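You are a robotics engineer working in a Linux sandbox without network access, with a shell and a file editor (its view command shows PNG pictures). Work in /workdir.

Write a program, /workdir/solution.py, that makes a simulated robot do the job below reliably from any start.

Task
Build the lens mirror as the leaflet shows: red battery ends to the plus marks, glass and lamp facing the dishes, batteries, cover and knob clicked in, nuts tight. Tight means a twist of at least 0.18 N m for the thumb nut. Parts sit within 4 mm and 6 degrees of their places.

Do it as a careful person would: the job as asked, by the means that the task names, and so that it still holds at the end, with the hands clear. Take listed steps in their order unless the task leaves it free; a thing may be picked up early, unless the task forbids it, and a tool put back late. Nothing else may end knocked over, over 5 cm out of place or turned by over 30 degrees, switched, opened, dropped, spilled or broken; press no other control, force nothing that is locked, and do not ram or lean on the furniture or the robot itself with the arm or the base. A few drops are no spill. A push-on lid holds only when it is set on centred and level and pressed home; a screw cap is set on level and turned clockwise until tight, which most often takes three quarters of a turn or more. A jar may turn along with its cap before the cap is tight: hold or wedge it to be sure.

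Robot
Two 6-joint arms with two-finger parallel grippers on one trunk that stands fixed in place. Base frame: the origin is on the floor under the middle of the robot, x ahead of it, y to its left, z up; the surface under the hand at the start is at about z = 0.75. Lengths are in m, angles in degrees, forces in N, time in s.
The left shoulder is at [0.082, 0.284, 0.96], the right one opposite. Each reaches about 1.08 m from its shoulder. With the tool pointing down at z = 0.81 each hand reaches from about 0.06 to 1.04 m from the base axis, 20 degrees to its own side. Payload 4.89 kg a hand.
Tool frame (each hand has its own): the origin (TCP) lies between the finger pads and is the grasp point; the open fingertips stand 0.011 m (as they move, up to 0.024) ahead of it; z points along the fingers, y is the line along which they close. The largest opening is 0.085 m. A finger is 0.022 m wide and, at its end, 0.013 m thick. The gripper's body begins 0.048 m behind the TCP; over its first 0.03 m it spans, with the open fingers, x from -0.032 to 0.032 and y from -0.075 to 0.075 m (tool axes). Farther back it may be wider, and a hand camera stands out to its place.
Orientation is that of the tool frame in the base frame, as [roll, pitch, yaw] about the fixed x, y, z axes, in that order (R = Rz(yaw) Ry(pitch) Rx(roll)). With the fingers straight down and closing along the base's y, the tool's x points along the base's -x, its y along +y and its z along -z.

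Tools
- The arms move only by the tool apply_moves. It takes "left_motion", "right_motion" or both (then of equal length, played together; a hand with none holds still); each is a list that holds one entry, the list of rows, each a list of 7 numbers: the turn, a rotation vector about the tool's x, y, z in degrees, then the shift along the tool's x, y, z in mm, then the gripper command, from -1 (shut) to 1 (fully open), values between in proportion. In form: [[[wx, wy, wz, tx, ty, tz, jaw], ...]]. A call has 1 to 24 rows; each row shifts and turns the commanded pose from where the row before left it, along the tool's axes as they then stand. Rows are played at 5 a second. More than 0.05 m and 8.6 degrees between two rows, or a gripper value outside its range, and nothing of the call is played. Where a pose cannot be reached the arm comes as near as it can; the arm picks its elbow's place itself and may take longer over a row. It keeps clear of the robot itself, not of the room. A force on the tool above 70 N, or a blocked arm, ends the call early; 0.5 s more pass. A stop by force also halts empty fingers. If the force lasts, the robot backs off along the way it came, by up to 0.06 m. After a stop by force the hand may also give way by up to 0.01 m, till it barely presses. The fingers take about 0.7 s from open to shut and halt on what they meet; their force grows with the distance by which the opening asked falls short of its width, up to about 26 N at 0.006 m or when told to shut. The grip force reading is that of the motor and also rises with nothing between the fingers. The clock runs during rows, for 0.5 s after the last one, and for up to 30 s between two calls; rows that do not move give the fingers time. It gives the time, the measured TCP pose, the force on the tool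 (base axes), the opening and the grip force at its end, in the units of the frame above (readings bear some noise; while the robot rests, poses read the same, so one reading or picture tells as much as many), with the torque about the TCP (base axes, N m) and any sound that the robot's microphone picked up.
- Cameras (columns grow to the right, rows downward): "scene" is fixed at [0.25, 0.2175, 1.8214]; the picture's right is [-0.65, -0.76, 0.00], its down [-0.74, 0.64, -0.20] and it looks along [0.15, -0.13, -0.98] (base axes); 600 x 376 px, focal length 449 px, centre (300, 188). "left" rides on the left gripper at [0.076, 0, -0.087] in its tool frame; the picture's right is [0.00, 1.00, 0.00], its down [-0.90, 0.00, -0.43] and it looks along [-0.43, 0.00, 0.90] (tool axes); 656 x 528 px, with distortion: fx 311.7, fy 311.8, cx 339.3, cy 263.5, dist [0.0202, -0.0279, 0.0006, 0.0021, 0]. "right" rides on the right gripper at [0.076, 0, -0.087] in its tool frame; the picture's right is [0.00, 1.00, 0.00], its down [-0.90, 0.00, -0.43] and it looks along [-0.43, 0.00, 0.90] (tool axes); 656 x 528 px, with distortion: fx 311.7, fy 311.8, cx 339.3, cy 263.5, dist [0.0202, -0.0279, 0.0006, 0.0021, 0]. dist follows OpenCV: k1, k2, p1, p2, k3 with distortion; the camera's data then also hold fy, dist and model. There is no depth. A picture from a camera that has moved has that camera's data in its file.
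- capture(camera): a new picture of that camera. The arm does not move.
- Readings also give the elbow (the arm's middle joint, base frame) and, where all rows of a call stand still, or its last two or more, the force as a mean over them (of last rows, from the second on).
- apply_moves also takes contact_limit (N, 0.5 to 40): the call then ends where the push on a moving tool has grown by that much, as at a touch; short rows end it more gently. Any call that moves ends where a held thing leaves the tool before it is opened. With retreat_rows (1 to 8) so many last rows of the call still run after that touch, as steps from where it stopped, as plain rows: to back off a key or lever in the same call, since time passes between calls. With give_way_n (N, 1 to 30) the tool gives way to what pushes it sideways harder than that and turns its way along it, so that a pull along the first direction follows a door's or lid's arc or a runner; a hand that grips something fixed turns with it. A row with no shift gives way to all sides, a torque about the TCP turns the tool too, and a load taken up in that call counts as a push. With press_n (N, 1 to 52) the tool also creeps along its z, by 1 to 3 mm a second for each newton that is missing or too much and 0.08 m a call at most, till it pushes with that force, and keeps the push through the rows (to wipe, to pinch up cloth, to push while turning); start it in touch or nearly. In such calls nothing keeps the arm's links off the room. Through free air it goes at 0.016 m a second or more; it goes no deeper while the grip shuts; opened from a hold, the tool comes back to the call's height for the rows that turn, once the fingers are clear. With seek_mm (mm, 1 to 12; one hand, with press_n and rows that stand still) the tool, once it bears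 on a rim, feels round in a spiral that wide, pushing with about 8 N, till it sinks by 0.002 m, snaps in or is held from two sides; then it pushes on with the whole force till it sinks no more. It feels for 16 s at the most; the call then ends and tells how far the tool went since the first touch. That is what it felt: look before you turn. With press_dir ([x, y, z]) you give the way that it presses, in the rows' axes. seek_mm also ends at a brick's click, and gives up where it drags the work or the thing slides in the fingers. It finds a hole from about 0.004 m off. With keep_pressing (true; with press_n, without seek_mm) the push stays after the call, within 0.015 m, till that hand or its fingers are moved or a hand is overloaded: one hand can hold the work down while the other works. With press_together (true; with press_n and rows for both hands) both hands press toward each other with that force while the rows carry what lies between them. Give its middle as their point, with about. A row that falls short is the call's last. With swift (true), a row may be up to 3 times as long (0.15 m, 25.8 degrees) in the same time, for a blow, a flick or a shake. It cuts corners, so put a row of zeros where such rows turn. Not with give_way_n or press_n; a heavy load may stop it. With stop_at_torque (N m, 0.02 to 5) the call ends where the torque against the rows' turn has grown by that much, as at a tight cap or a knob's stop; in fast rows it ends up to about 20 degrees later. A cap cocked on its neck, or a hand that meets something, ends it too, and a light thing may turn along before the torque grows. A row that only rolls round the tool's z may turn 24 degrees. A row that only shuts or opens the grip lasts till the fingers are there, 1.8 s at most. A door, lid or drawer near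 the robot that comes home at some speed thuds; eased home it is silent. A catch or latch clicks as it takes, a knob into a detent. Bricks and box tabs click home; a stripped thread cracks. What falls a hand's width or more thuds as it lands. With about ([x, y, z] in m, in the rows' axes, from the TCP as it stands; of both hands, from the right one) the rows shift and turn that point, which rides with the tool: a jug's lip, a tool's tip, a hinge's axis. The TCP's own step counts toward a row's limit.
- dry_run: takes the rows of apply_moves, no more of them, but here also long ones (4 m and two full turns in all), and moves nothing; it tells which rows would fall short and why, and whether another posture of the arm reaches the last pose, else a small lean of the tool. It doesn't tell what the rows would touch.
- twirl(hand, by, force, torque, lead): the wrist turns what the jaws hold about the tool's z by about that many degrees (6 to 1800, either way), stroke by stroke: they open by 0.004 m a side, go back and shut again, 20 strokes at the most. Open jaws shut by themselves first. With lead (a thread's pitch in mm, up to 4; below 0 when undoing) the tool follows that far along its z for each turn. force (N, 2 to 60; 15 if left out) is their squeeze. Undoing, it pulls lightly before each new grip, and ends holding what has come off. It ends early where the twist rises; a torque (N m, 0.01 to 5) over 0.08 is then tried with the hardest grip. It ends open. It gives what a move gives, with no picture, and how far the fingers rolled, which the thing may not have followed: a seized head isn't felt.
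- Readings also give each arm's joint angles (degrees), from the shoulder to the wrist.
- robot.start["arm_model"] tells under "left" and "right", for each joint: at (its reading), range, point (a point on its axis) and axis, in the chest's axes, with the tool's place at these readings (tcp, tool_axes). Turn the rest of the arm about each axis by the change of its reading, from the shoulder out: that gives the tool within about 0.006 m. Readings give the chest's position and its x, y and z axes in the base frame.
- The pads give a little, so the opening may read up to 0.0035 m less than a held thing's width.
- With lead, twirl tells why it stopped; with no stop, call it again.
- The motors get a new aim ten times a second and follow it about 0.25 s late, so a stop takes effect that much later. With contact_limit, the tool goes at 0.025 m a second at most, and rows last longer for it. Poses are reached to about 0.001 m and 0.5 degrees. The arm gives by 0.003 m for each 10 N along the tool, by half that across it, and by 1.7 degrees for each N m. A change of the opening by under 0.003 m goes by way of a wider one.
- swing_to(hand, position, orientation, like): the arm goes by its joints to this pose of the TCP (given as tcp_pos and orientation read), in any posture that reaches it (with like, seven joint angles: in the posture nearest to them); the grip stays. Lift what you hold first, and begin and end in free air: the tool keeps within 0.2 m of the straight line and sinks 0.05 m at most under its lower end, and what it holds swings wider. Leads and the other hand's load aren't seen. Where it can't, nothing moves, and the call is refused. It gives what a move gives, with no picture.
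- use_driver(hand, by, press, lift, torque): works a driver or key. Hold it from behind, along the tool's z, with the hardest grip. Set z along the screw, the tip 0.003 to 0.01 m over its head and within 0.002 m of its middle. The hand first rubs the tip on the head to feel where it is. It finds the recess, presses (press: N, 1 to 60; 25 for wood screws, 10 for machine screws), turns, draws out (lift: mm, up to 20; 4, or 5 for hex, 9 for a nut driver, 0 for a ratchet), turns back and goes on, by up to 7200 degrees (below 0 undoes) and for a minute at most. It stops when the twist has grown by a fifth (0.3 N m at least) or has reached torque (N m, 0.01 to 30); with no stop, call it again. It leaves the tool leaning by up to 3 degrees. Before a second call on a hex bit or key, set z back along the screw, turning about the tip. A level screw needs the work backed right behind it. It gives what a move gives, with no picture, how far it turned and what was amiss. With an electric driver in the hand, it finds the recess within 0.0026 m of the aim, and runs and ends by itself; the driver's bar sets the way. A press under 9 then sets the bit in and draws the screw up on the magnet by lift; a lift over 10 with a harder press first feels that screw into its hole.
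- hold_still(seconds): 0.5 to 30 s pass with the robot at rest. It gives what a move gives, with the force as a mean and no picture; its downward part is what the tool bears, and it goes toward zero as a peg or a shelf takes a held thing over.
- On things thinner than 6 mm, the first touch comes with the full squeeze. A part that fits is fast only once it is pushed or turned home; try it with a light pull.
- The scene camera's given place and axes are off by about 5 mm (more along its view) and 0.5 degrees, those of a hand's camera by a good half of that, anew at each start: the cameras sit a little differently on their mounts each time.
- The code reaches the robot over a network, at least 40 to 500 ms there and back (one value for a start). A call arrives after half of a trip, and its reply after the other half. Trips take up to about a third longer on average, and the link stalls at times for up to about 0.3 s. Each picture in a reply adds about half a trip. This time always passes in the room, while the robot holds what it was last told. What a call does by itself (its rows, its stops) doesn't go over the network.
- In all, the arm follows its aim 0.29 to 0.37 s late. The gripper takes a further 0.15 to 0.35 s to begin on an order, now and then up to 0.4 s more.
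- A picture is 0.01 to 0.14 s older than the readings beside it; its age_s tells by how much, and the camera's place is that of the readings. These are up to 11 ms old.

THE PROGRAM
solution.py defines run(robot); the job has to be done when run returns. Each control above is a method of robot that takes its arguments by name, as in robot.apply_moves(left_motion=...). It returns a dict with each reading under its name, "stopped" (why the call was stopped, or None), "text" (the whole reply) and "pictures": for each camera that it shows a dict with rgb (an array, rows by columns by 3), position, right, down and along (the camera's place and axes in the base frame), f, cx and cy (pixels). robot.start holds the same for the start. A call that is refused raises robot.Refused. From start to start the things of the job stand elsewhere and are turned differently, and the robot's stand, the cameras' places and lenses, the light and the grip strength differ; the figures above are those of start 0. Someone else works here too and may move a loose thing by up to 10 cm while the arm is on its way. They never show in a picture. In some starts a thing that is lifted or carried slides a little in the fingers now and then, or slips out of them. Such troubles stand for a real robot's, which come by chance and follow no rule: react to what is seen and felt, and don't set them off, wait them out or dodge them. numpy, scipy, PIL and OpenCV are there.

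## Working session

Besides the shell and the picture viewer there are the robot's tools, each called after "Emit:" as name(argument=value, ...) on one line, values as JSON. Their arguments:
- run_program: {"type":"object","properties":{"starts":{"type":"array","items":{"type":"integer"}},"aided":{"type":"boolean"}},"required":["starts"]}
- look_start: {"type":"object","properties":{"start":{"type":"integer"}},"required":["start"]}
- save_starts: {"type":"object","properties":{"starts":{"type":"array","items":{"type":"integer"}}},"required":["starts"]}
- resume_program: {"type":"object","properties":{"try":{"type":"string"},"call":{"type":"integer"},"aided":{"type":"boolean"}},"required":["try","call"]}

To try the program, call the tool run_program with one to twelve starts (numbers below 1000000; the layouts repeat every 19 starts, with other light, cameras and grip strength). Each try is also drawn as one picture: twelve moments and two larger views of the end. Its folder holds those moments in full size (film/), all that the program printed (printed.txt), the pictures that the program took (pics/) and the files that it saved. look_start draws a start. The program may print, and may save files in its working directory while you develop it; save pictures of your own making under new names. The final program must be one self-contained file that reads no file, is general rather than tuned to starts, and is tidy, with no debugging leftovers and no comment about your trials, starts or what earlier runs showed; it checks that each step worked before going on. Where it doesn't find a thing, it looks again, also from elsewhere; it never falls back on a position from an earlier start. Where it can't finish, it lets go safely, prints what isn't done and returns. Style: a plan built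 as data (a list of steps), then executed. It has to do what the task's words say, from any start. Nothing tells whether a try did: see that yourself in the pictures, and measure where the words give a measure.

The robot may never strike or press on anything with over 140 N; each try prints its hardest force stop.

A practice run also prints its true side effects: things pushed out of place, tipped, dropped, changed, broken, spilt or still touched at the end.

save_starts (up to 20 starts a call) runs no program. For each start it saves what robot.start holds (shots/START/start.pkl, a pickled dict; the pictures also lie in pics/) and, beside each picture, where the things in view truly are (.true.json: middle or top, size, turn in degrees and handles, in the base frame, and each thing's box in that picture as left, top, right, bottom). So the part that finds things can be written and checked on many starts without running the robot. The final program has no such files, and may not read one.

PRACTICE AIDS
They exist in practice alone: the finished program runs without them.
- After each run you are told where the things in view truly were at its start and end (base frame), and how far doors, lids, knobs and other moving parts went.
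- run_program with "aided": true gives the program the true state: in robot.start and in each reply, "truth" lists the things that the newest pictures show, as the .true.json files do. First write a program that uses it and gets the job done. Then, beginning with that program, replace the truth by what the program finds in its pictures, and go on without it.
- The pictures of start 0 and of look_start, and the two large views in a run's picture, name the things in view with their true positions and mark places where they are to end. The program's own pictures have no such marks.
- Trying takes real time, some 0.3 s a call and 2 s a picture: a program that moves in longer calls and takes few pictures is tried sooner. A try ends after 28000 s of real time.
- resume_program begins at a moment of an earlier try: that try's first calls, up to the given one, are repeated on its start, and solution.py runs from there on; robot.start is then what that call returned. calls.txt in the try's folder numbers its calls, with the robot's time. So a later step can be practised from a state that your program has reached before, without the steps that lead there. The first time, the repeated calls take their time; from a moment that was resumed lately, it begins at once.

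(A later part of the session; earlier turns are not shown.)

```bash
cd /workdir; cat src/e_arm.py; cat src/b1_parts.py
```

```text
# ---------------------------------------------------------------------------------------------------------------
# The arms
# ---------------------------------------------------------------------------------------------------------------

MOST_ROWS = 24


class Trouble(Exception):
    """Something did not go as it should; the step has to be begun anew."""


class Missing(Trouble):
    """A part is nowhere to be found."""


class OutOfReach(Trouble):
    """An arm could not follow its rows."""


def eased(start, goal, spin=None, bend=0.0):
    """The rows' poses for a move through free air (see sweep) that eases in and out."""
    spin = heading(goal @ inverse(start)) if spin is None else spin
    way = np.hypot(distance(start, goal), 4 * np.linalg.norm(bend))
    length = max(way / (45 * MM), (abs(spin) + apart(turn('z', spin) @ start, goal)) / 8)
    count = int(np.ceil(length - 0.002)) + (2 if length > 0.25 else 0)
    paces = np.minimum(np.minimum(np.arange(count) + 1, count - np.arange(count)), 3)
    return sweep(start, goal, np.cumsum(paces) / paces.sum(), spin, bend)


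class Links:
    """An arm's chain of joints, from the robot's own model of it. Poses are in the base frame."""

    def __init__(self, start, side):
        model = start['arm_model'][side]
        self.live = np.ptp(model['range'], axis=1) > 0
        self.rest, self.limits, self.points, self.axes = (np.array(model[key], float)[self.live]
                                                          for key in ('at', 'range', 'point', 'axis'))
        self.chest = with_axes(start['chest position'], start['chest axes'])
        self.tool = with_axes(model['tcp'], model['tool_axes'])

    def chain(self, joints):
        """The tool's pose, and each joint's point and axis."""
        pose, points, axes = self.chest, [], []
        for point, axis, angle in zip(self.points, self.axes, np.radians(joints - self.rest)):
            points.append(carry(pose, point))
            axes.append(pose[:3, :3] @ axis)
            spin = turned(axis * angle)
            pose = pose @ at(point - spin[:3, :3] @ point, spin)
        return pose @ self.tool, np.array(points), np.array(axes)

    def solve(self, goal, joints, anyhow=True):
        """The joint angles for a pose, near the given ones; None where it is out of reach.

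        anyhow: whether it is a goal that the arm may get to by any way. A goal keeps further from the joints' ends
        than a pose on the way, so that there is always a way back from it.
        """
        low, high = (self.limits + np.array([1, -1]) * (5 if anyhow else 3)).T
        for _ in range(16):
            tool, points, axes = self.chain(joints)
            error = np.r_[(goal - tool)[:3, 3], turn_vector(goal @ inverse(tool))]
            if np.abs(error).max() < 2 * MM:
                if anyhow:
                    joints = np.r_[joints[:-1], (joints[-1] + 180) % 360 - 180]
                return joints if ((joints > low) & (joints < high)).all() else None
            slopes = np.c_[np.cross(axes, tool[:3, 3] - points), axes]
            step = np.degrees(np.linalg.solve(slopes @ slopes.T + 1e-4 * np.eye(6), slopes @ error))
            joints = joints + step / max(1.0, np.abs(step[:-1]).max() / 25)
        return None

    def forearm(self, joints):
        """Points along the forearm and the wrist."""
        tool, points, _ = self.chain(joints)
        line = np.vstack([points[2:5], carry(tool, np.array([0, 0, -0.24]))])
        return np.vstack([np.linspace(a, b, 5) for a, b in zip(line, line[1:])])


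class Arm:
    """An arm with its hand and camera. Its poses are in the foot's frame, as far as that is known."""

    def __init__(self, robot, side):
        self.robot, self.side = robot, side
        self.outward = 1 if side == 'left' else -1
        self.links = Links(robot.start, side)
        self.frame, self.camera_error = np.eye(4), np.eye(4)
        self.offset, self.shots = np.zeros(3), []
        self.sounds = ''
        self.read(robot.start)
        self.opening = WIDEST
        self.mount = inverse(self.pose) @ camera_pose(robot.start['pictures'][side])

    @property
    def pose(self):
        return self.frame @ self.reading

    @property
    def home(self):
        """Where the hand waits, out of the other one's way."""
        return self.frame @ shift(0.42, 0.56 * self.outward, 1.1) @ POINTING_DOWN

    def read(self, reply):
        angles = Rotation.from_euler('xyz', reply[f'{self.side}_orientation'], degrees=True)
        self.reading = at(reply[f'{self.side}_tcp_pos'] + self.offset, turned(angles.as_rotvec()))
        self.joints = np.array(reply[f'{self.side}_joint angles'], float)[self.links.live]
        self.gap, self.torque = reply[f'{self.side}_finger_gap'], np.array(reply[f'{self.side}_ft_torque'])
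        self.sounds += ''.join(line for line in reply['text'].splitlines() if line.startswith('heard'))
        return reply

    def joints_for(self, pose, joints=None):
        """The joint angles for a pose: on the way from the given ones, or else by any way."""
        return self.links.solve(inverse(self.frame) @ pose, self.joints if joints is None else joints, joints is None)

    def ask(self, control, **arguments):
        try:
            return getattr(self.robot, control)(**arguments)
        except self.robot.Refused as refusal:
            raise Trouble(f'{control} was refused: {refusal}') from refusal

    def capture(self):
        view = View(self.ask('capture', camera=self.side)['pictures'][self.side], self.mount, self.gap)
        self.shots.append((self.reading, view.tool))
        return view.place(self.frame, self.camera_error)

    def align(self):
        """Makes the pose readings agree with the camera's places, by an offset of the readings and one of the mount."""
        slopes = np.vstack([np.c_[reading[:3, :3], np.eye(3)] for reading, _ in self.shots] + [0.1 * np.eye(6)])
        misses = np.concatenate([(tool - reading)[:3, 3] for reading, tool in self.shots] + [np.zeros(6)])
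        on_tool, self.offset = np.linalg.lstsq(slopes, misses, rcond=None)[0].reshape(2, 3)
        self.mount, self.reading = shift(*on_tool) @ self.mount, shift(*self.offset) @ self.reading

    def motion(self, start, poses):
        """The argument that takes the tool from a start through some poses, a row for each."""
        jaw = float(np.clip(2 * self.opening / WIDEST - 1, -1, 1))
        changes = [inverse(a) @ b for a, b in zip([start] + poses, poses)]
        rows = [[*np.degrees(turn_vector(change)).tolist(), *(change[:3, 3] / MM).tolist(), jaw] for change in changes]
        return {f'{self.side}_motion': [rows]}

    def can_follow(self, poses):
        """Asks the robot whether the tool could go through some poses."""
        picks = np.unique(np.linspace(0, len(poses) - 1, MOST_ROWS).round().astype(int))
        reply = self.ask('dry_run', **self.motion(self.pose, [poses[pick] for pick in picks]))
        return 'fall short' not in reply['text']

    def play(self, poses, **options):
        """Takes the tool through some poses. Returns why it was stopped or fell short, or None."""
        start = self.pose
        for first in range(0, len(poses), MOST_ROWS):
            batch = poses[first:first + MOST_ROWS]
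            reply = self.read(self.ask('apply_moves', **self.motion(start, batch), **options))
            if 'out of reach' in reply['text']:
                raise OutOfReach(f'the {self.side} hand did not reach its aim')
            if reply['stopped']:
                return reply['stopped']
            start = batch[-1]
        return None

    def glide(self, poses, rest=0):
        """Goes through free air, and then rests for some rows."""
        stopped = self.play(poses + (poses[-1:] or [self.pose]) * rest)
        if stopped:
            raise Trouble(f'the {self.side} hand was stopped on its way ({stopped})')

    def go_to(self, goal, rest=0):
        self.glide(eased(self.pose, goal), rest)

    def settle(self, goal):
        """Goes to a goal close by, and corrects until it stands there well."""
        self.go_to(goal, rest=2)
        for _ in range(3):
            if distance(self.pose, goal) < 0.4 * MM and apart(self.pose, goal) < 0.3:
                break
            self.glide(sweep(self.pose, goal, [0.65]), rest=2)

    def feel(self, goal, force, pace):
        """Goes straight towards a goal, by `pace` a row. Returns whether a touch, or the arm's reach, stopped it."""
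        count = int(np.ceil(max(distance(self.pose, goal) / pace, apart(self.pose, goal) / 3))) + 1
        with contextlib.suppress(OutOfReach):
            return bool(self.play(sweep(self.pose, goal, np.arange(1, count + 1) / count), contact_limit=force))
        return True

    def lower(self, depth, force, pace):
        return self.feel(raised(self.pose, -depth), force, pace)

    def press(self, force, **options):
        """Pushes straight down with a force."""
        self.play([self.pose] * 6, press_n=force, press_dir=(-self.pose[2, :3]).tolist(), **options)

    def rise(self, height):
        """Goes straight up. Returns whether something held it back."""
        return self.feel(raised(self.pose, height), 12, 5 * MM)

    def twirl(self, degrees, pitch, torque):
        """Turns a nut clockwise, stroke by stroke. Returns how far the fingers rolled, and why they stopped."""
        reply = self.read(self.ask('twirl', hand=self.side, by=degrees, lead=pitch / MM, torque=torque))
        self.opening = self.gap
        return reply['fingers rolled'], reply['stopped']

    def wring(self, degrees, torque):
        """Turns the hand clockwise, a little at a time, until it feels a twist. Returns the greatest twist it felt."""
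        readings, most = [0.0], 0.0
        for _ in range(degrees // 3):
            self.glide([self.pose @ turn('z', 3)], rest=2)
            readings.append(self.torque[2])
            most = max(most, np.mean(readings[-2:]))
            if most >= torque:
                break
        return most

    def set_opening(self, opening):
        if opening != self.opening:
            self.opening = opening
            self.play([self.pose])


# ---------------------------------------------------------------------------------------------------------------
# The kit. Sizes are in mm; each part's frame lies as the foot's does once the part is built in: x points from
# the dishes to the batteries, z up, and the foot's origin is the middle of its top.
# ---------------------------------------------------------------------------------------------------------------

ALONG_X = turn('y', 90)
ALONG_Y = turn('x', -90)
HALF_TURN = turn('z', 180)
EITHER_WAY = (np.eye(4), HALF_TURN)
SPINS = tuple(turn('z', angle) for angle in range(0, 360, 15))
BOARD_TOP, TABLE_TOP = -27.5 * MM, -33.5 * MM


@dataclass
class Grip:
    """A way to hold a part from above, closing along its y (or its x), with the fingertips at the height `tips`.

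    The hand may slide across the line of closing, lean about it (degrees) and stay a little higher.
    """
    width: float
    tips: float
    along_x: bool = False
    middle: float = 0.0
    slides: tuple = (0,)
    leans: tuple = (0, 12, -12, 24, -24, 36, -36, 48, -48)
    lifts: tuple = (0, 1.5, 3)
    builds: bool = True


@dataclass(eq=False)
class Kind:
    """A kind of part, as the cameras and the fingers meet it.

    body: its solids, each with the tone (see View.tone) in which it stands out, or None if it does not.
    marks: closed lines on it, each with the tone that is stronger inside of it.
    grips: the ways to hold it. Those that do not build only serve to lay it somewhere else.
    twins: the turns about z that leave it the same.
    rolls: whether it is round about x.
    lookalikes: the turns about z by which it may be mistaken at first sight.
    tell: a tone, and points of which one has it; they help to tell the part from its lookalikes.
    racks: the places in which it stands on the board, if it does not lie about.
    righted: for a part that has fallen over, its proper kind, and the pose in that one's frame in which it is let go.
    """
    name: str
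    body: list
    marks: list = field(default_factory=list)
    grips: list = field(default_factory=list)
    twins: tuple = (np.eye(4),)
    rolls: bool = False
    lookalikes: tuple = (np.eye(4),)
    tell: tuple = ()
    racks: tuple = ()
    righted: tuple = ()

    @property
    def proper(self):
        """The kind that it is when it has not fallen over."""
        return self.righted[0] if self.righted else self

    def solids(self, pose):
        return [solid.moved(pose) for solid, _ in self.body]

    def corners(self, pose=np.eye(4)):
        return carry(pose, np.vstack([solid.corners for solid, _ in self.body]))

    def skin(self):
        return np.vstack([solid.skin(6 * MM) for solid, _ in self.body])

    def upright(self, pose):
        """The same pose, with the z axis of a part that rolls turned as far up as it goes."""
        return pose @ turn('x', np.degrees(np.arctan2(-pose[2, 1], pose[2, 2]))) if self.rolls else pose


def place(x, y, z, yaw=0):
    return shift(x * MM, y * MM, z * MM) @ turn('z', yaw)


def dish(colour):
    return Kind(f'{colour} dish', [(prism(circle(18.7), -7.6, 7.4), colour)], [(loop(circle(16.6), 7.4), 'dark')],
                [Grip(38, -0.5)], SPINS)


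FOOT_SOLIDS = [prism(rectangle(-69, 8, -92, 92, 14), -27.5, 0), box(62, 69, -60, 60, -27.5, 0),
               prism(rectangle(-69, 69, 37, 92, 14), -27.5, 0), prism(rectangle(-69, 69, -92, -37, 14), -27.5, 0),
               box(8, 62, -37, 37, -27.5, -12)]
FOOT = Kind('foot', [(prism(rectangle(-69, 69, -92, 92, 14), -27.5, 0), None)],
            [(loop(circle(23.4, -42, 48), 0), 'blue'), (loop(circle(23.4, -42, -48), 0), 'teal'),
             (loop(rectangle(-14.3, 6.3, 62.7, 81.3), 0), 'dark'),
             (loop(rectangle(-14.3, 6.3, -81.3, -62.7), 0), 'dark'),
             (loop(rectangle(7.9, 62, -37.1, 37.1), 0), 'dark')])
BATTERY = Kind('battery', [(prism(circle(6.8, sides=32), -24, 24, ALONG_X), 'warm')],
               [(loop(circle(6.85, sides=32), 11.7, ALONG_X), 'any')],
               [Grip(14, -3.5, slides=(0, 6, -6, 12, -12), lifts=(0, 1.5)),
                Grip(14, -3.5, slides=(18, -18, 24, -24), lifts=(0, 1.5), builds=False),
                Grip(50, -3.5, along_x=True, slides=(0, 6, -6), builds=False)],
               rolls=True, lookalikes=EITHER_WAY, tell=('red', (18, 0, 0)))
COVER = Kind('cover', [(box(-30, 30, -40, 40, 2.3, 4), 'grey'), (box(-15, 15, -5.5, 5.5, 4, 15.2), None),
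                       (box(-26, 26, -36, 36, 0, 2.3), None)],
             [(loop(rectangle(-14.7, 14.7, -5.3, 5.3), 15.2), 'light')],
             [Grip(12, 6.5), Grip(30, 6.5, along_x=True)], EITHER_WAY)
KNOB = Kind('knob', [(prism(circle(10.9), -7.2, 6.4), 'warm')], [], [Grip(22, -3.5)], SPINS)
BLUE_DISH, GREEN_DISH = dish('blue'), dish('green')
POST = Kind('post', [(prism(rectangle(-10, 10, -9, 9, 1.8), 0, 161.5), 'teal'),
                     (prism(circle(3, 0, 4, 12), 161.5, 187), None)],
            [(loop(rectangle(-4.5, 4.5, -161.5, -85), -9, ALONG_Y), 'dark')],
            [Grip(20, 125, along_x=True, leans=(0, 12, -12))],
            lookalikes=EITHER_WAY, racks=(place(95, 185, -23.5), place(95, 255, -23.5)))
MIRROR = Kind('mirror', [(prism(circle(59.4, sides=72), -5.8, 5.8, ALONG_X), 'any'),
                         (box(-4, 4, 59.4, 70, -10.4, 10.4), 'dark'), (box(-4, 4, -70, -59.4, -10.4, 10.4), 'dark')],
              [(loop(circle(54, sides=72), -5.8, ALONG_X), 'any')],
              [Grip(12, 21, along_x=True, leans=(0, 12, -12))],
              lookalikes=EITHER_WAY, racks=(place(95, -212, 35.7),))
BAR = Kind('lamp bar', [(prism(rectangle(-13, 13, -88, 88, 6), -6.8, 6.7), 'teal'),
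                        (box(-16.8, -13, -57.2, 57.2, -5, 4.4), 'light')],
           [(loop(circle(4.3, 0, y), 6.7), 'dark') for y in (-76, 76)],
           [Grip(30, -4.5, along_x=True, middle=-2, slides=(0, 15, -15, 30, -30), lifts=(0, 1.5, 3, 4.5, 6)),
            Grip(30, -3, along_x=True, middle=-2, slides=(45, -45, 60, -60), builds=False)],
           lookalikes=EITHER_WAY, tell=('warm', (-15, 0, 2)))
NUT = Kind('nut', [(prism(circle(12.8), -3, 6.4), 'dark'), (prism(circle(8, sides=16), -7, -3), None)],
           [(loop(circle(3.2), 6.4), 'dark')], [Grip(25.5, -3.5)], SPINS)

# Parts that have slipped from the fingers and fallen over. The hand leans far to take them, and far the other way
# to set them down. A nut that lies on its head is turned only so far that it topples on to its collar.
X_UP = turn('y', -90)
FALLEN_POST = Kind('post', [(prism(rectangle(-9.5, 9.5, -9.5, 9.5, 1.8), -80.7, 80.7, ALONG_X), 'teal'),
                            (prism(circle(7, sides=8), 80.7, 106.2, ALONG_X), None)], [],
                   [Grip(19, -8, slides=(10, -5, 25), leans=(48, 36, 60)),
                    Grip(19, -11, slides=(60,), leans=(90, 78, 66)),
                    Grip(19, -7, slides=(0, 20, -20, 40, -40), builds=False)],
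                   lookalikes=EITHER_WAY, tell=('dark', (95, 4, 0), (95, -4, 0), (95, 0, 4), (95, 0, -4)),
                   righted=(POST, place(0, 0, 80.7) @ X_UP))
NUT_ON_RIM = Kind('nut', [(prism(circle(12.8), -3, 6.4, ALONG_X), 'dark'),
                          (prism(circle(8, sides=16), -7, -3, ALONG_X), 'dark')], [],
                  [Grip(25.5, -11, slides=(10.5,), leans=(50, 56)), Grip(25.5, -6, slides=(2,), builds=False)],
                  rolls=True, lookalikes=(np.eye(4), place(3.4, 0, 0, 180)), righted=(NUT, X_UP))
NUT_ON_HEAD = Kind('nut', [NUT.body[0], (prism(circle(8, sides=16), 6.4, 10.4), None)], [],
                   [Grip(25.5, -1.5, slides=(-2,), leans=(-48, -44)), Grip(25.5, -1, builds=False)], SPINS,
                   righted=(NUT, place(0, 0, 15.5) @ turn('y', 108)))

BOARD = box(-118, 138, -308, 308, -33.5, -27.5)
TABLE = box(-1000, 1000, -1500, 1500, -100, -33.5)
LEAFLET_AT_NEAREST = box(0, 20, -400, 400, 0, 310, place(200, 0, -33.5) @ turn('y', 26))
KNOB_SHAFT = prism(circle(3, -42, 0, 12), 0, 10)
BOARD_FITTINGS = [prism(rectangle(77, 113, 164, 276, 4), -27.5, -2),
                  prism(rectangle(82, 108, -260, -164, 4), -27.5, -9.5),
                  *(box(x - 3, x + 3, y - 11, y + 11, -27.5, -17) for x in (-89, -53) for y in (187, 231, 275))]


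def ground(points):
    """The height of the foot, the board or the table under the points."""
    solids = FOOT_SOLIDS + [BOARD]
    over = [((points[..., :2] > solid.low[:2]) & (points[..., :2] < solid.high[:2])).all(-1) for solid in solids]
    return np.select(over, [solid.high[2] for solid in solids], TABLE_TOP)
```

```bash
cd /workdir; cat src/c_vision.py; cat src/b2_hand.py
```

```text
# ---------------------------------------------------------------------------------------------------------------
# Pictures, and fitting a part's model to the edges in them
# ---------------------------------------------------------------------------------------------------------------

# What each tone makes of a colour's shares of red, green and blue, and of its brightness.
TONES = {'warm': (1, 0, -1, 0), 'red': (1, -1, 0, 0), 'teal': (-1, 1, 0, 0), 'green': (-0.5, 1, -0.5, 0),
         'blue': (-0.5, -0.5, 1, 0), 'grey': (-2, 0, 2, -0.4), 'dark': (0, 0, 0, -1.5), 'light': (0, 0, 0, 1.5)}


def camera_pose(picture):
    return with_axes(picture['position'], [picture['right'], picture['down'], picture['along']])


class View:
    """A picture of a hand camera that sits at `mount` on the tool, taken with the fingers a gap apart."""

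    def __init__(self, picture, mount, gap):
        self.given, self.mount, self.gap = camera_pose(picture), mount, gap
        self.focal = np.array([picture['f'], picture.get('fy', picture['f'])], float)
        self.centre = np.array([picture['cx'], picture['cy']], float)
        self.distortion = np.array(picture.get('dist', np.zeros(5)), float)
        self.pixels = np.ascontiguousarray(picture['rgb'], np.uint8)
        sample = self.pixels[::4, ::4].reshape(-1, 3).astype(float)
        brightness = sample.sum(1)
        self.white = np.median(sample[brightness >= np.percentile(brightness, 55)], 0).astype(np.float32) + 1
        self.place(np.eye(4), np.eye(4))

    def place(self, frame, error):
        """Applies a calibration: `frame` takes the arm's base to the foot, `error` corrects the camera's mount."""
        self.pose = frame @ self.given @ error
        self.eye = self.pose[:3, 3]
        self.tool = frame @ self.given @ inverse(self.mount)
        self.fingers = [solid.moved(self.tool) for solid in finger_solids(self.gap)]
        return self

    def plane(self, points):
        """The points on the undistorted picture plane."""
        local = (points - self.eye) @ self.pose[:3, :3]
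        return local[..., :2] / np.maximum(local[..., 2:], 1e-3)

    def project(self, points):
        x, y = np.moveaxis(np.clip(self.plane(points), -1.3, 1.3), -1, 0)
        k1, k2, p1, p2, k3 = self.distortion
        square = x * x + y * y
        gain = 1 + square * (k1 + square * (k2 + square * k3))
        bent = np.stack([x * gain + 2 * p1 * x * y + p2 * (square + 2 * x * x),
                         y * gain + p1 * (square + 2 * y * y) + 2 * p2 * x * y], -1)
        return bent * self.focal + self.centre

    def rays(self, pixels):
        matrix = np.array([[self.focal[0], 0, self.centre[0]], [0, self.focal[1], self.centre[1]], [0, 0, 1]])
        flat = cv2.undistortPoints(np.asarray(pixels, float).reshape(-1, 1, 2), matrix, self.distortion)[:, 0]
        return unit(np.c_[flat, np.ones(len(flat))] @ self.pose[:3, :3].T)

    def frames(self, points):
        """Which points lie well inside the picture, away from the corners where the lens model is poor."""
        pixels = self.project(points)
        inside = ((pixels > 5) & (pixels < np.array(self.pixels.shape[1::-1]) - 6)).all(-1)
        return inside & (np.linalg.norm(self.plane(points), axis=-1) < 0.95)

    def sees(self, points, blockers, margin=1.5 * MM):
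        seen = self.frames(points)
        if seen.any():
            low, high = np.minimum(points.min(0), self.eye) - margin, np.maximum(points.max(0), self.eye) + margin
            for solid in itertools.chain(self.fingers, blockers):
                if (solid.low < high).all() and (solid.high > low).all():
                    ends = points + unit(self.eye - points) * 4 * margin
                    seen &= ~solid.hides(self.eye, ends, margin)
        return seen

    def mask(self, blockers):
        """1 for the pixels that neither the fingers nor the blockers cover."""
        mask = np.ones(self.pixels.shape[:2], np.uint8)
        for solid in itertools.chain(self.fingers, blockers):
            cv2.fillConvexPoly(mask, cv2.convexHull(np.round(self.project(solid.corners)).astype(np.int32)), 0)
        return cv2.erode(mask, np.ones((3, 3), np.uint8))

    def colours(self, pixels):
        """Colours at sub-pixel places (rows by columns by 2), as shares of the picture's bright background."""
        x0, y0 = np.maximum(np.floor(pixels.min((0, 1))).astype(int) - 3, 0)
        x1, y1 = np.ceil(pixels.max((0, 1))).astype(int) + 4
        patch = self.pixels[y0:y1, x0:x1].astype(np.float32) / self.white
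        grid = (pixels - (x0, y0)).astype(np.float32)
        return np.maximum(cv2.remap(patch, grid, None, cv2.INTER_CUBIC, borderMode=cv2.BORDER_REPLICATE), 0.0)

    @staticmethod
    def tone(colours, name):
        """How strongly colours have a tone: about 0 on the table and 1 on a part of that tone."""
        red, green, blue = np.moveaxis(colours, -1, 0)
        total = red + green + blue + 0.15
        on_red, on_green, on_blue, on_light = TONES[name]
        return (on_red * red + on_green * green + on_blue * blue) * 3 / total + on_light * np.log(total / 3)


def model_lines(kind, pose, view):
    """The closed lines of a part in a view, in the part's frame: (points, tone, the solid that they outline)."""
    for solid, tone in kind.body:
        if tone:
            flat = view.plane(carry(pose, solid.corners)).astype(np.float32)
            yield solid.corners[cv2.convexHull(flat, returnPoints=False).ravel()], tone, solid
    for points, tone in kind.marks:
        yield points, tone, None


def line_samples(points, pose, view):
    """Points along a closed line, evenly spread in the view, with the line's outward normals there."""
    closed = np.r_[points, points[:1]]
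    pixels = view.project(carry(pose, closed))
    length = np.r_[0, np.cumsum(np.linalg.norm(np.diff(pixels, axis=0), axis=1))]
    stops = np.linspace(0, length[-1], int(np.clip(length[-1] / 2.5, 8, 140)), endpoint=False) + 0.4
    samples, ahead = (np.stack([np.interp(where, length, column) for column in closed.T], 1)
                      for where in (stops, stops + 0.2))
    tangent = unit(view.project(carry(pose, ahead)) - view.project(carry(pose, samples)))
    winding = np.sign((pixels[:-1, 0] * pixels[1:, 1] - pixels[1:, 0] * pixels[:-1, 1]).sum())
    return samples, winding * np.c_[tangent[:, 1], -tangent[:, 0]]


def edge_offsets(view, pixels, normals, tone, reach):
    """How far along each normal the picture's edge lies, within a reach in pixels; NaN where there is none."""
    steps = np.arange(-reach - 2.5, reach + 2.6, 0.5)
    colours = view.colours(pixels[:, None] + steps[:, None] * normals[:, None])
    if tone == 'any':
        strength = 1.5 * np.linalg.norm(ndimage.gaussian_filter1d(np.log(colours + 0.1), 1.5, 1, order=1), axis=-1)
    else:
        strength = -ndimage.gaussian_filter1d(View.tone(colours, tone), 1.5, 1, order=1)
    peaks = (strength[:, 5:-5] >= strength[:, 4:-6]) & (strength[:, 5:-5] >= strength[:, 6:-4])
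    merit = np.sqrt(np.maximum(strength[:, 5:-5], 0)) * peaks * np.exp(-0.5 * (steps[5:-5] / (1.2 * reach)) ** 2)
    best, rows = merit.argmax(1) + 5, np.arange(len(pixels))
    found = (merit.max(1) > 0) & (strength[rows, best] > 0.022)
    window = colours[rows[:, None], best[:, None] + np.arange(-4, 5)]
    step = window[:, -1] - window[:, 0]
    slope = np.maximum((np.diff(window, axis=1) * step[:, None]).sum(-1), 0) ** 2 + 1e-12
    fine = (slope * np.arange(-3.5, 4)).sum(1) / slope.sum(1) * 0.5
    return np.where(found, steps[best] + fine, np.nan)


def match_edges(kind, pose, view, blockers, reach):
    """The visible points of a part's lines (in its frame), their normals and the edges' pixels (NaN if none)."""
    eye = carry(inverse(pose), view.eye)
    matches = [(np.zeros((0, 3)), np.zeros((0, 2)), np.zeros((0, 2)))]
    if not view.frames(kind.corners(pose)).any():
        return matches[0]
    for points, tone, outlined in model_lines(kind, pose, view):
        samples, normals = line_samples(points, pose, view)
        seen = view.sees(carry(pose, samples), blockers)
        for solid, _ in kind.body:
            if solid is not outlined:
                seen &= ~solid.hides(eye, samples + unit(eye - samples) * 0.5 * MM, -0.05 * MM)
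        if seen.any():
            samples, normals = samples[seen], normals[seen]
            pixels = view.project(carry(pose, samples))
            offsets = edge_offsets(view, pixels, normals, tone, reach)
            matches.append((samples, normals, pixels + offsets[:, None] * normals))
    return tuple(np.vstack(column) for column in zip(*matches))


@dataclass
class Fit:
    """A fitted pose, with the number of model points in view and of those that lie on an edge, for each view."""
    pose: np.ndarray
    seen: np.ndarray
    matched: np.ndarray

    @property
    def share(self):
        return self.matched.sum() / max(self.seen.sum(), 25)

    @property
    def score(self):
        return 2 * self.matched.sum() - self.seen.sum()


def likeliest(fits):
    """The first of some fits, unless another is clearly better."""
    best = max(fits, key=lambda found: found.score)
    return best if best.score > fits[0].score + 5 + 0.25 * fits[0].seen.sum() else fits[0]


def fit(kind, pose, views, blockers, doubt, reaches=(6, 3, 2, 1.5), pivot=None):
    """Moves a pose until the part's lines lie on the views' edges.

    doubt: how far the pose may be off along (mm) and about (degrees) the axes of the pivot, else of the part.
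    """
    scale = np.r_[np.array(doubt[:3]) * MM, np.radians(doubt[3:])] + 1e-9
    pivot = pose if pivot is None else pivot
    local = inverse(pivot) @ pose

    def changed(change):
        return pivot @ at(change[:3], turned(change[3:])) @ local

    def misses(change, matches):
        moved = changed(change)
        return np.concatenate([((view.project(carry(moved, samples)) - edges) * normals).sum(1)
                               for view, (samples, normals, edges) in zip(views, matches)])

    change = np.zeros(6)
    for reach in reaches:
        matches = [match_edges(kind, changed(change), view, blockers, reach) for view in views]
        base = misses(change, matches)
        found = np.isfinite(base)
        slopes = np.stack([misses(change + nudge, matches) - base for nudge in 1e-5 * np.eye(6)], 1)
        base, slopes = base[found], slopes[found] / 1e-5 * scale
        step = np.zeros(6)
        for softness in np.geomspace(reach, max(0.5, reach / 4), 5):
            weighted = slopes.T * 0.5 / (1 + ((base + slopes @ step) / softness) ** 2) ** 2
            step = np.linalg.solve(weighted @ slopes + np.eye(6), -weighted @ base - change / scale)
        change = change + step * scale
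    counts = np.array([len(samples) for samples, _, _ in matches])
    close = np.split(np.abs(misses(change, matches)) < 0.9, np.cumsum(counts)[:-1])
    pose = kind.upright(changed(change)) if pivot is pose else changed(change)
    return Fit(pose, counts, np.array([part.sum() for part in close]))


def calibrate(frame, views, blockers):
    """Fits an arm's frame and the error of its camera's mount to the foot in that camera's views."""
    doubt = np.r_[0.02, 0.02, 0.02, 0.2, [4 * MM] * 3, [0.01] * 3]

    def unpack(values):
        return at(values[:3], turned(values[3] * UP)) @ frame, at(values[4:7], turned(values[7:]))

    def misses(values, matches):
        moved, error = unpack(values)
        rows = []
        for view, (samples, normals, edges) in zip(views, matches):
            back = view.pose @ inverse(moved @ view.given @ error)
            rows.append(((view.project(carry(back, samples)) - edges) * normals).sum(1))
        return np.r_[np.nan_to_num(np.concatenate(rows)), 0.5 * values / doubt]

    values = np.zeros(len(doubt))
    for reach in (14, 9, 5, 3, 2, 1.5):
        matches = [match_edges(FOOT, np.eye(4), view.place(*unpack(values)), blockers, reach) for view in views]
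        values = least_squares(misses, values, args=(matches,), loss='cauchy', f_scale=max(0.35, reach / 5),
                               x_scale=doubt, max_nfev=12).x
    return unpack(values)


# ---------------------------------------------------------------------------------------------------------------
# The hand's shape, in the tool frame
# ---------------------------------------------------------------------------------------------------------------

WIDEST = 85 * MM
POINTING_DOWN = turn('y', 180)
LINK_RADIUS = 65 * MM
BODY = [box(-24, 24, -30, 30, -70, -48), prism(circle(38, sides=16), -200, -70),
        box(-53, -28, -19, 19, -119, -82), box(36, 97, -17, 17, -125, -83)]


def tip_reach(gap):
    """How far the fingertips stand ahead of the TCP: they swing forward as they close."""
    return np.sqrt(0.0571 ** 2 - (gap / 2 - 0.0049) ** 2) - 0.033


def finger_solids(gap):
    """Both fingers (pad, knuckle, inner and outer link), and the palm."""
    half, tip = gap / 2 / MM, tip_reach(gap) / MM
    solids = []
    for side in (1, -1):
        solids += [box(-11, 11, side * half, side * (half + 13), tip - 38, tip),
                   box(-20, 20, side * (half + 1), side * (half + 32), tip - 60, tip - 36),
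                   box(-20, 20, side * 8, side * 60, -95, tip - 60),
                   box(-20, 20, side * 58, side * 75, -93, -33)]
    return solids + [box(-32, 32, -42, 42, -110, -66)]


@functools.cache
def hand_balls(gap):
    """Points on the hand, and the room that each needs: little at the fingertips, more further up."""
    solids = finger_solids(gap)[:-1] + BODY
    points = np.vstack([solid.skin(5 * MM if solid.high[2] > -0.02 else 9 * MM) for solid in solids])
    return points, np.interp(tip_reach(gap) - points[:, 2], [0.015, 0.06, 0.1], [0.0, 3 * MM, 6 * MM])


def holds(kind):
    """All the ways to hold a kind of part: (the grip, the tool's pose in the part's frame, how awkward it is)."""
    spins = SPINS if kind.twins is SPINS else EITHER_WAY
    for rank, grip in enumerate(kind.grips):
        for lean, slide, spin, lift in itertools.product(grip.leans, grip.slides, spins, grip.lifts):
            dip = 11 * np.sin(np.radians(lean))
            tips = place(slide - dip, 0, grip.tips + lift + abs(dip)) @ turn('y', lean) @ POINTING_DOWN
            tool = place(grip.middle, 0, 0, 90 * grip.along_x) @ spin @ tips @ shift(z=-tip_reach(grip.width * MM))
            yield grip, tool, 0.4 * rank + (lean / 24) ** 2 + 0.025 * abs(lean) + 0.02 * abs(slide) + lift
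```

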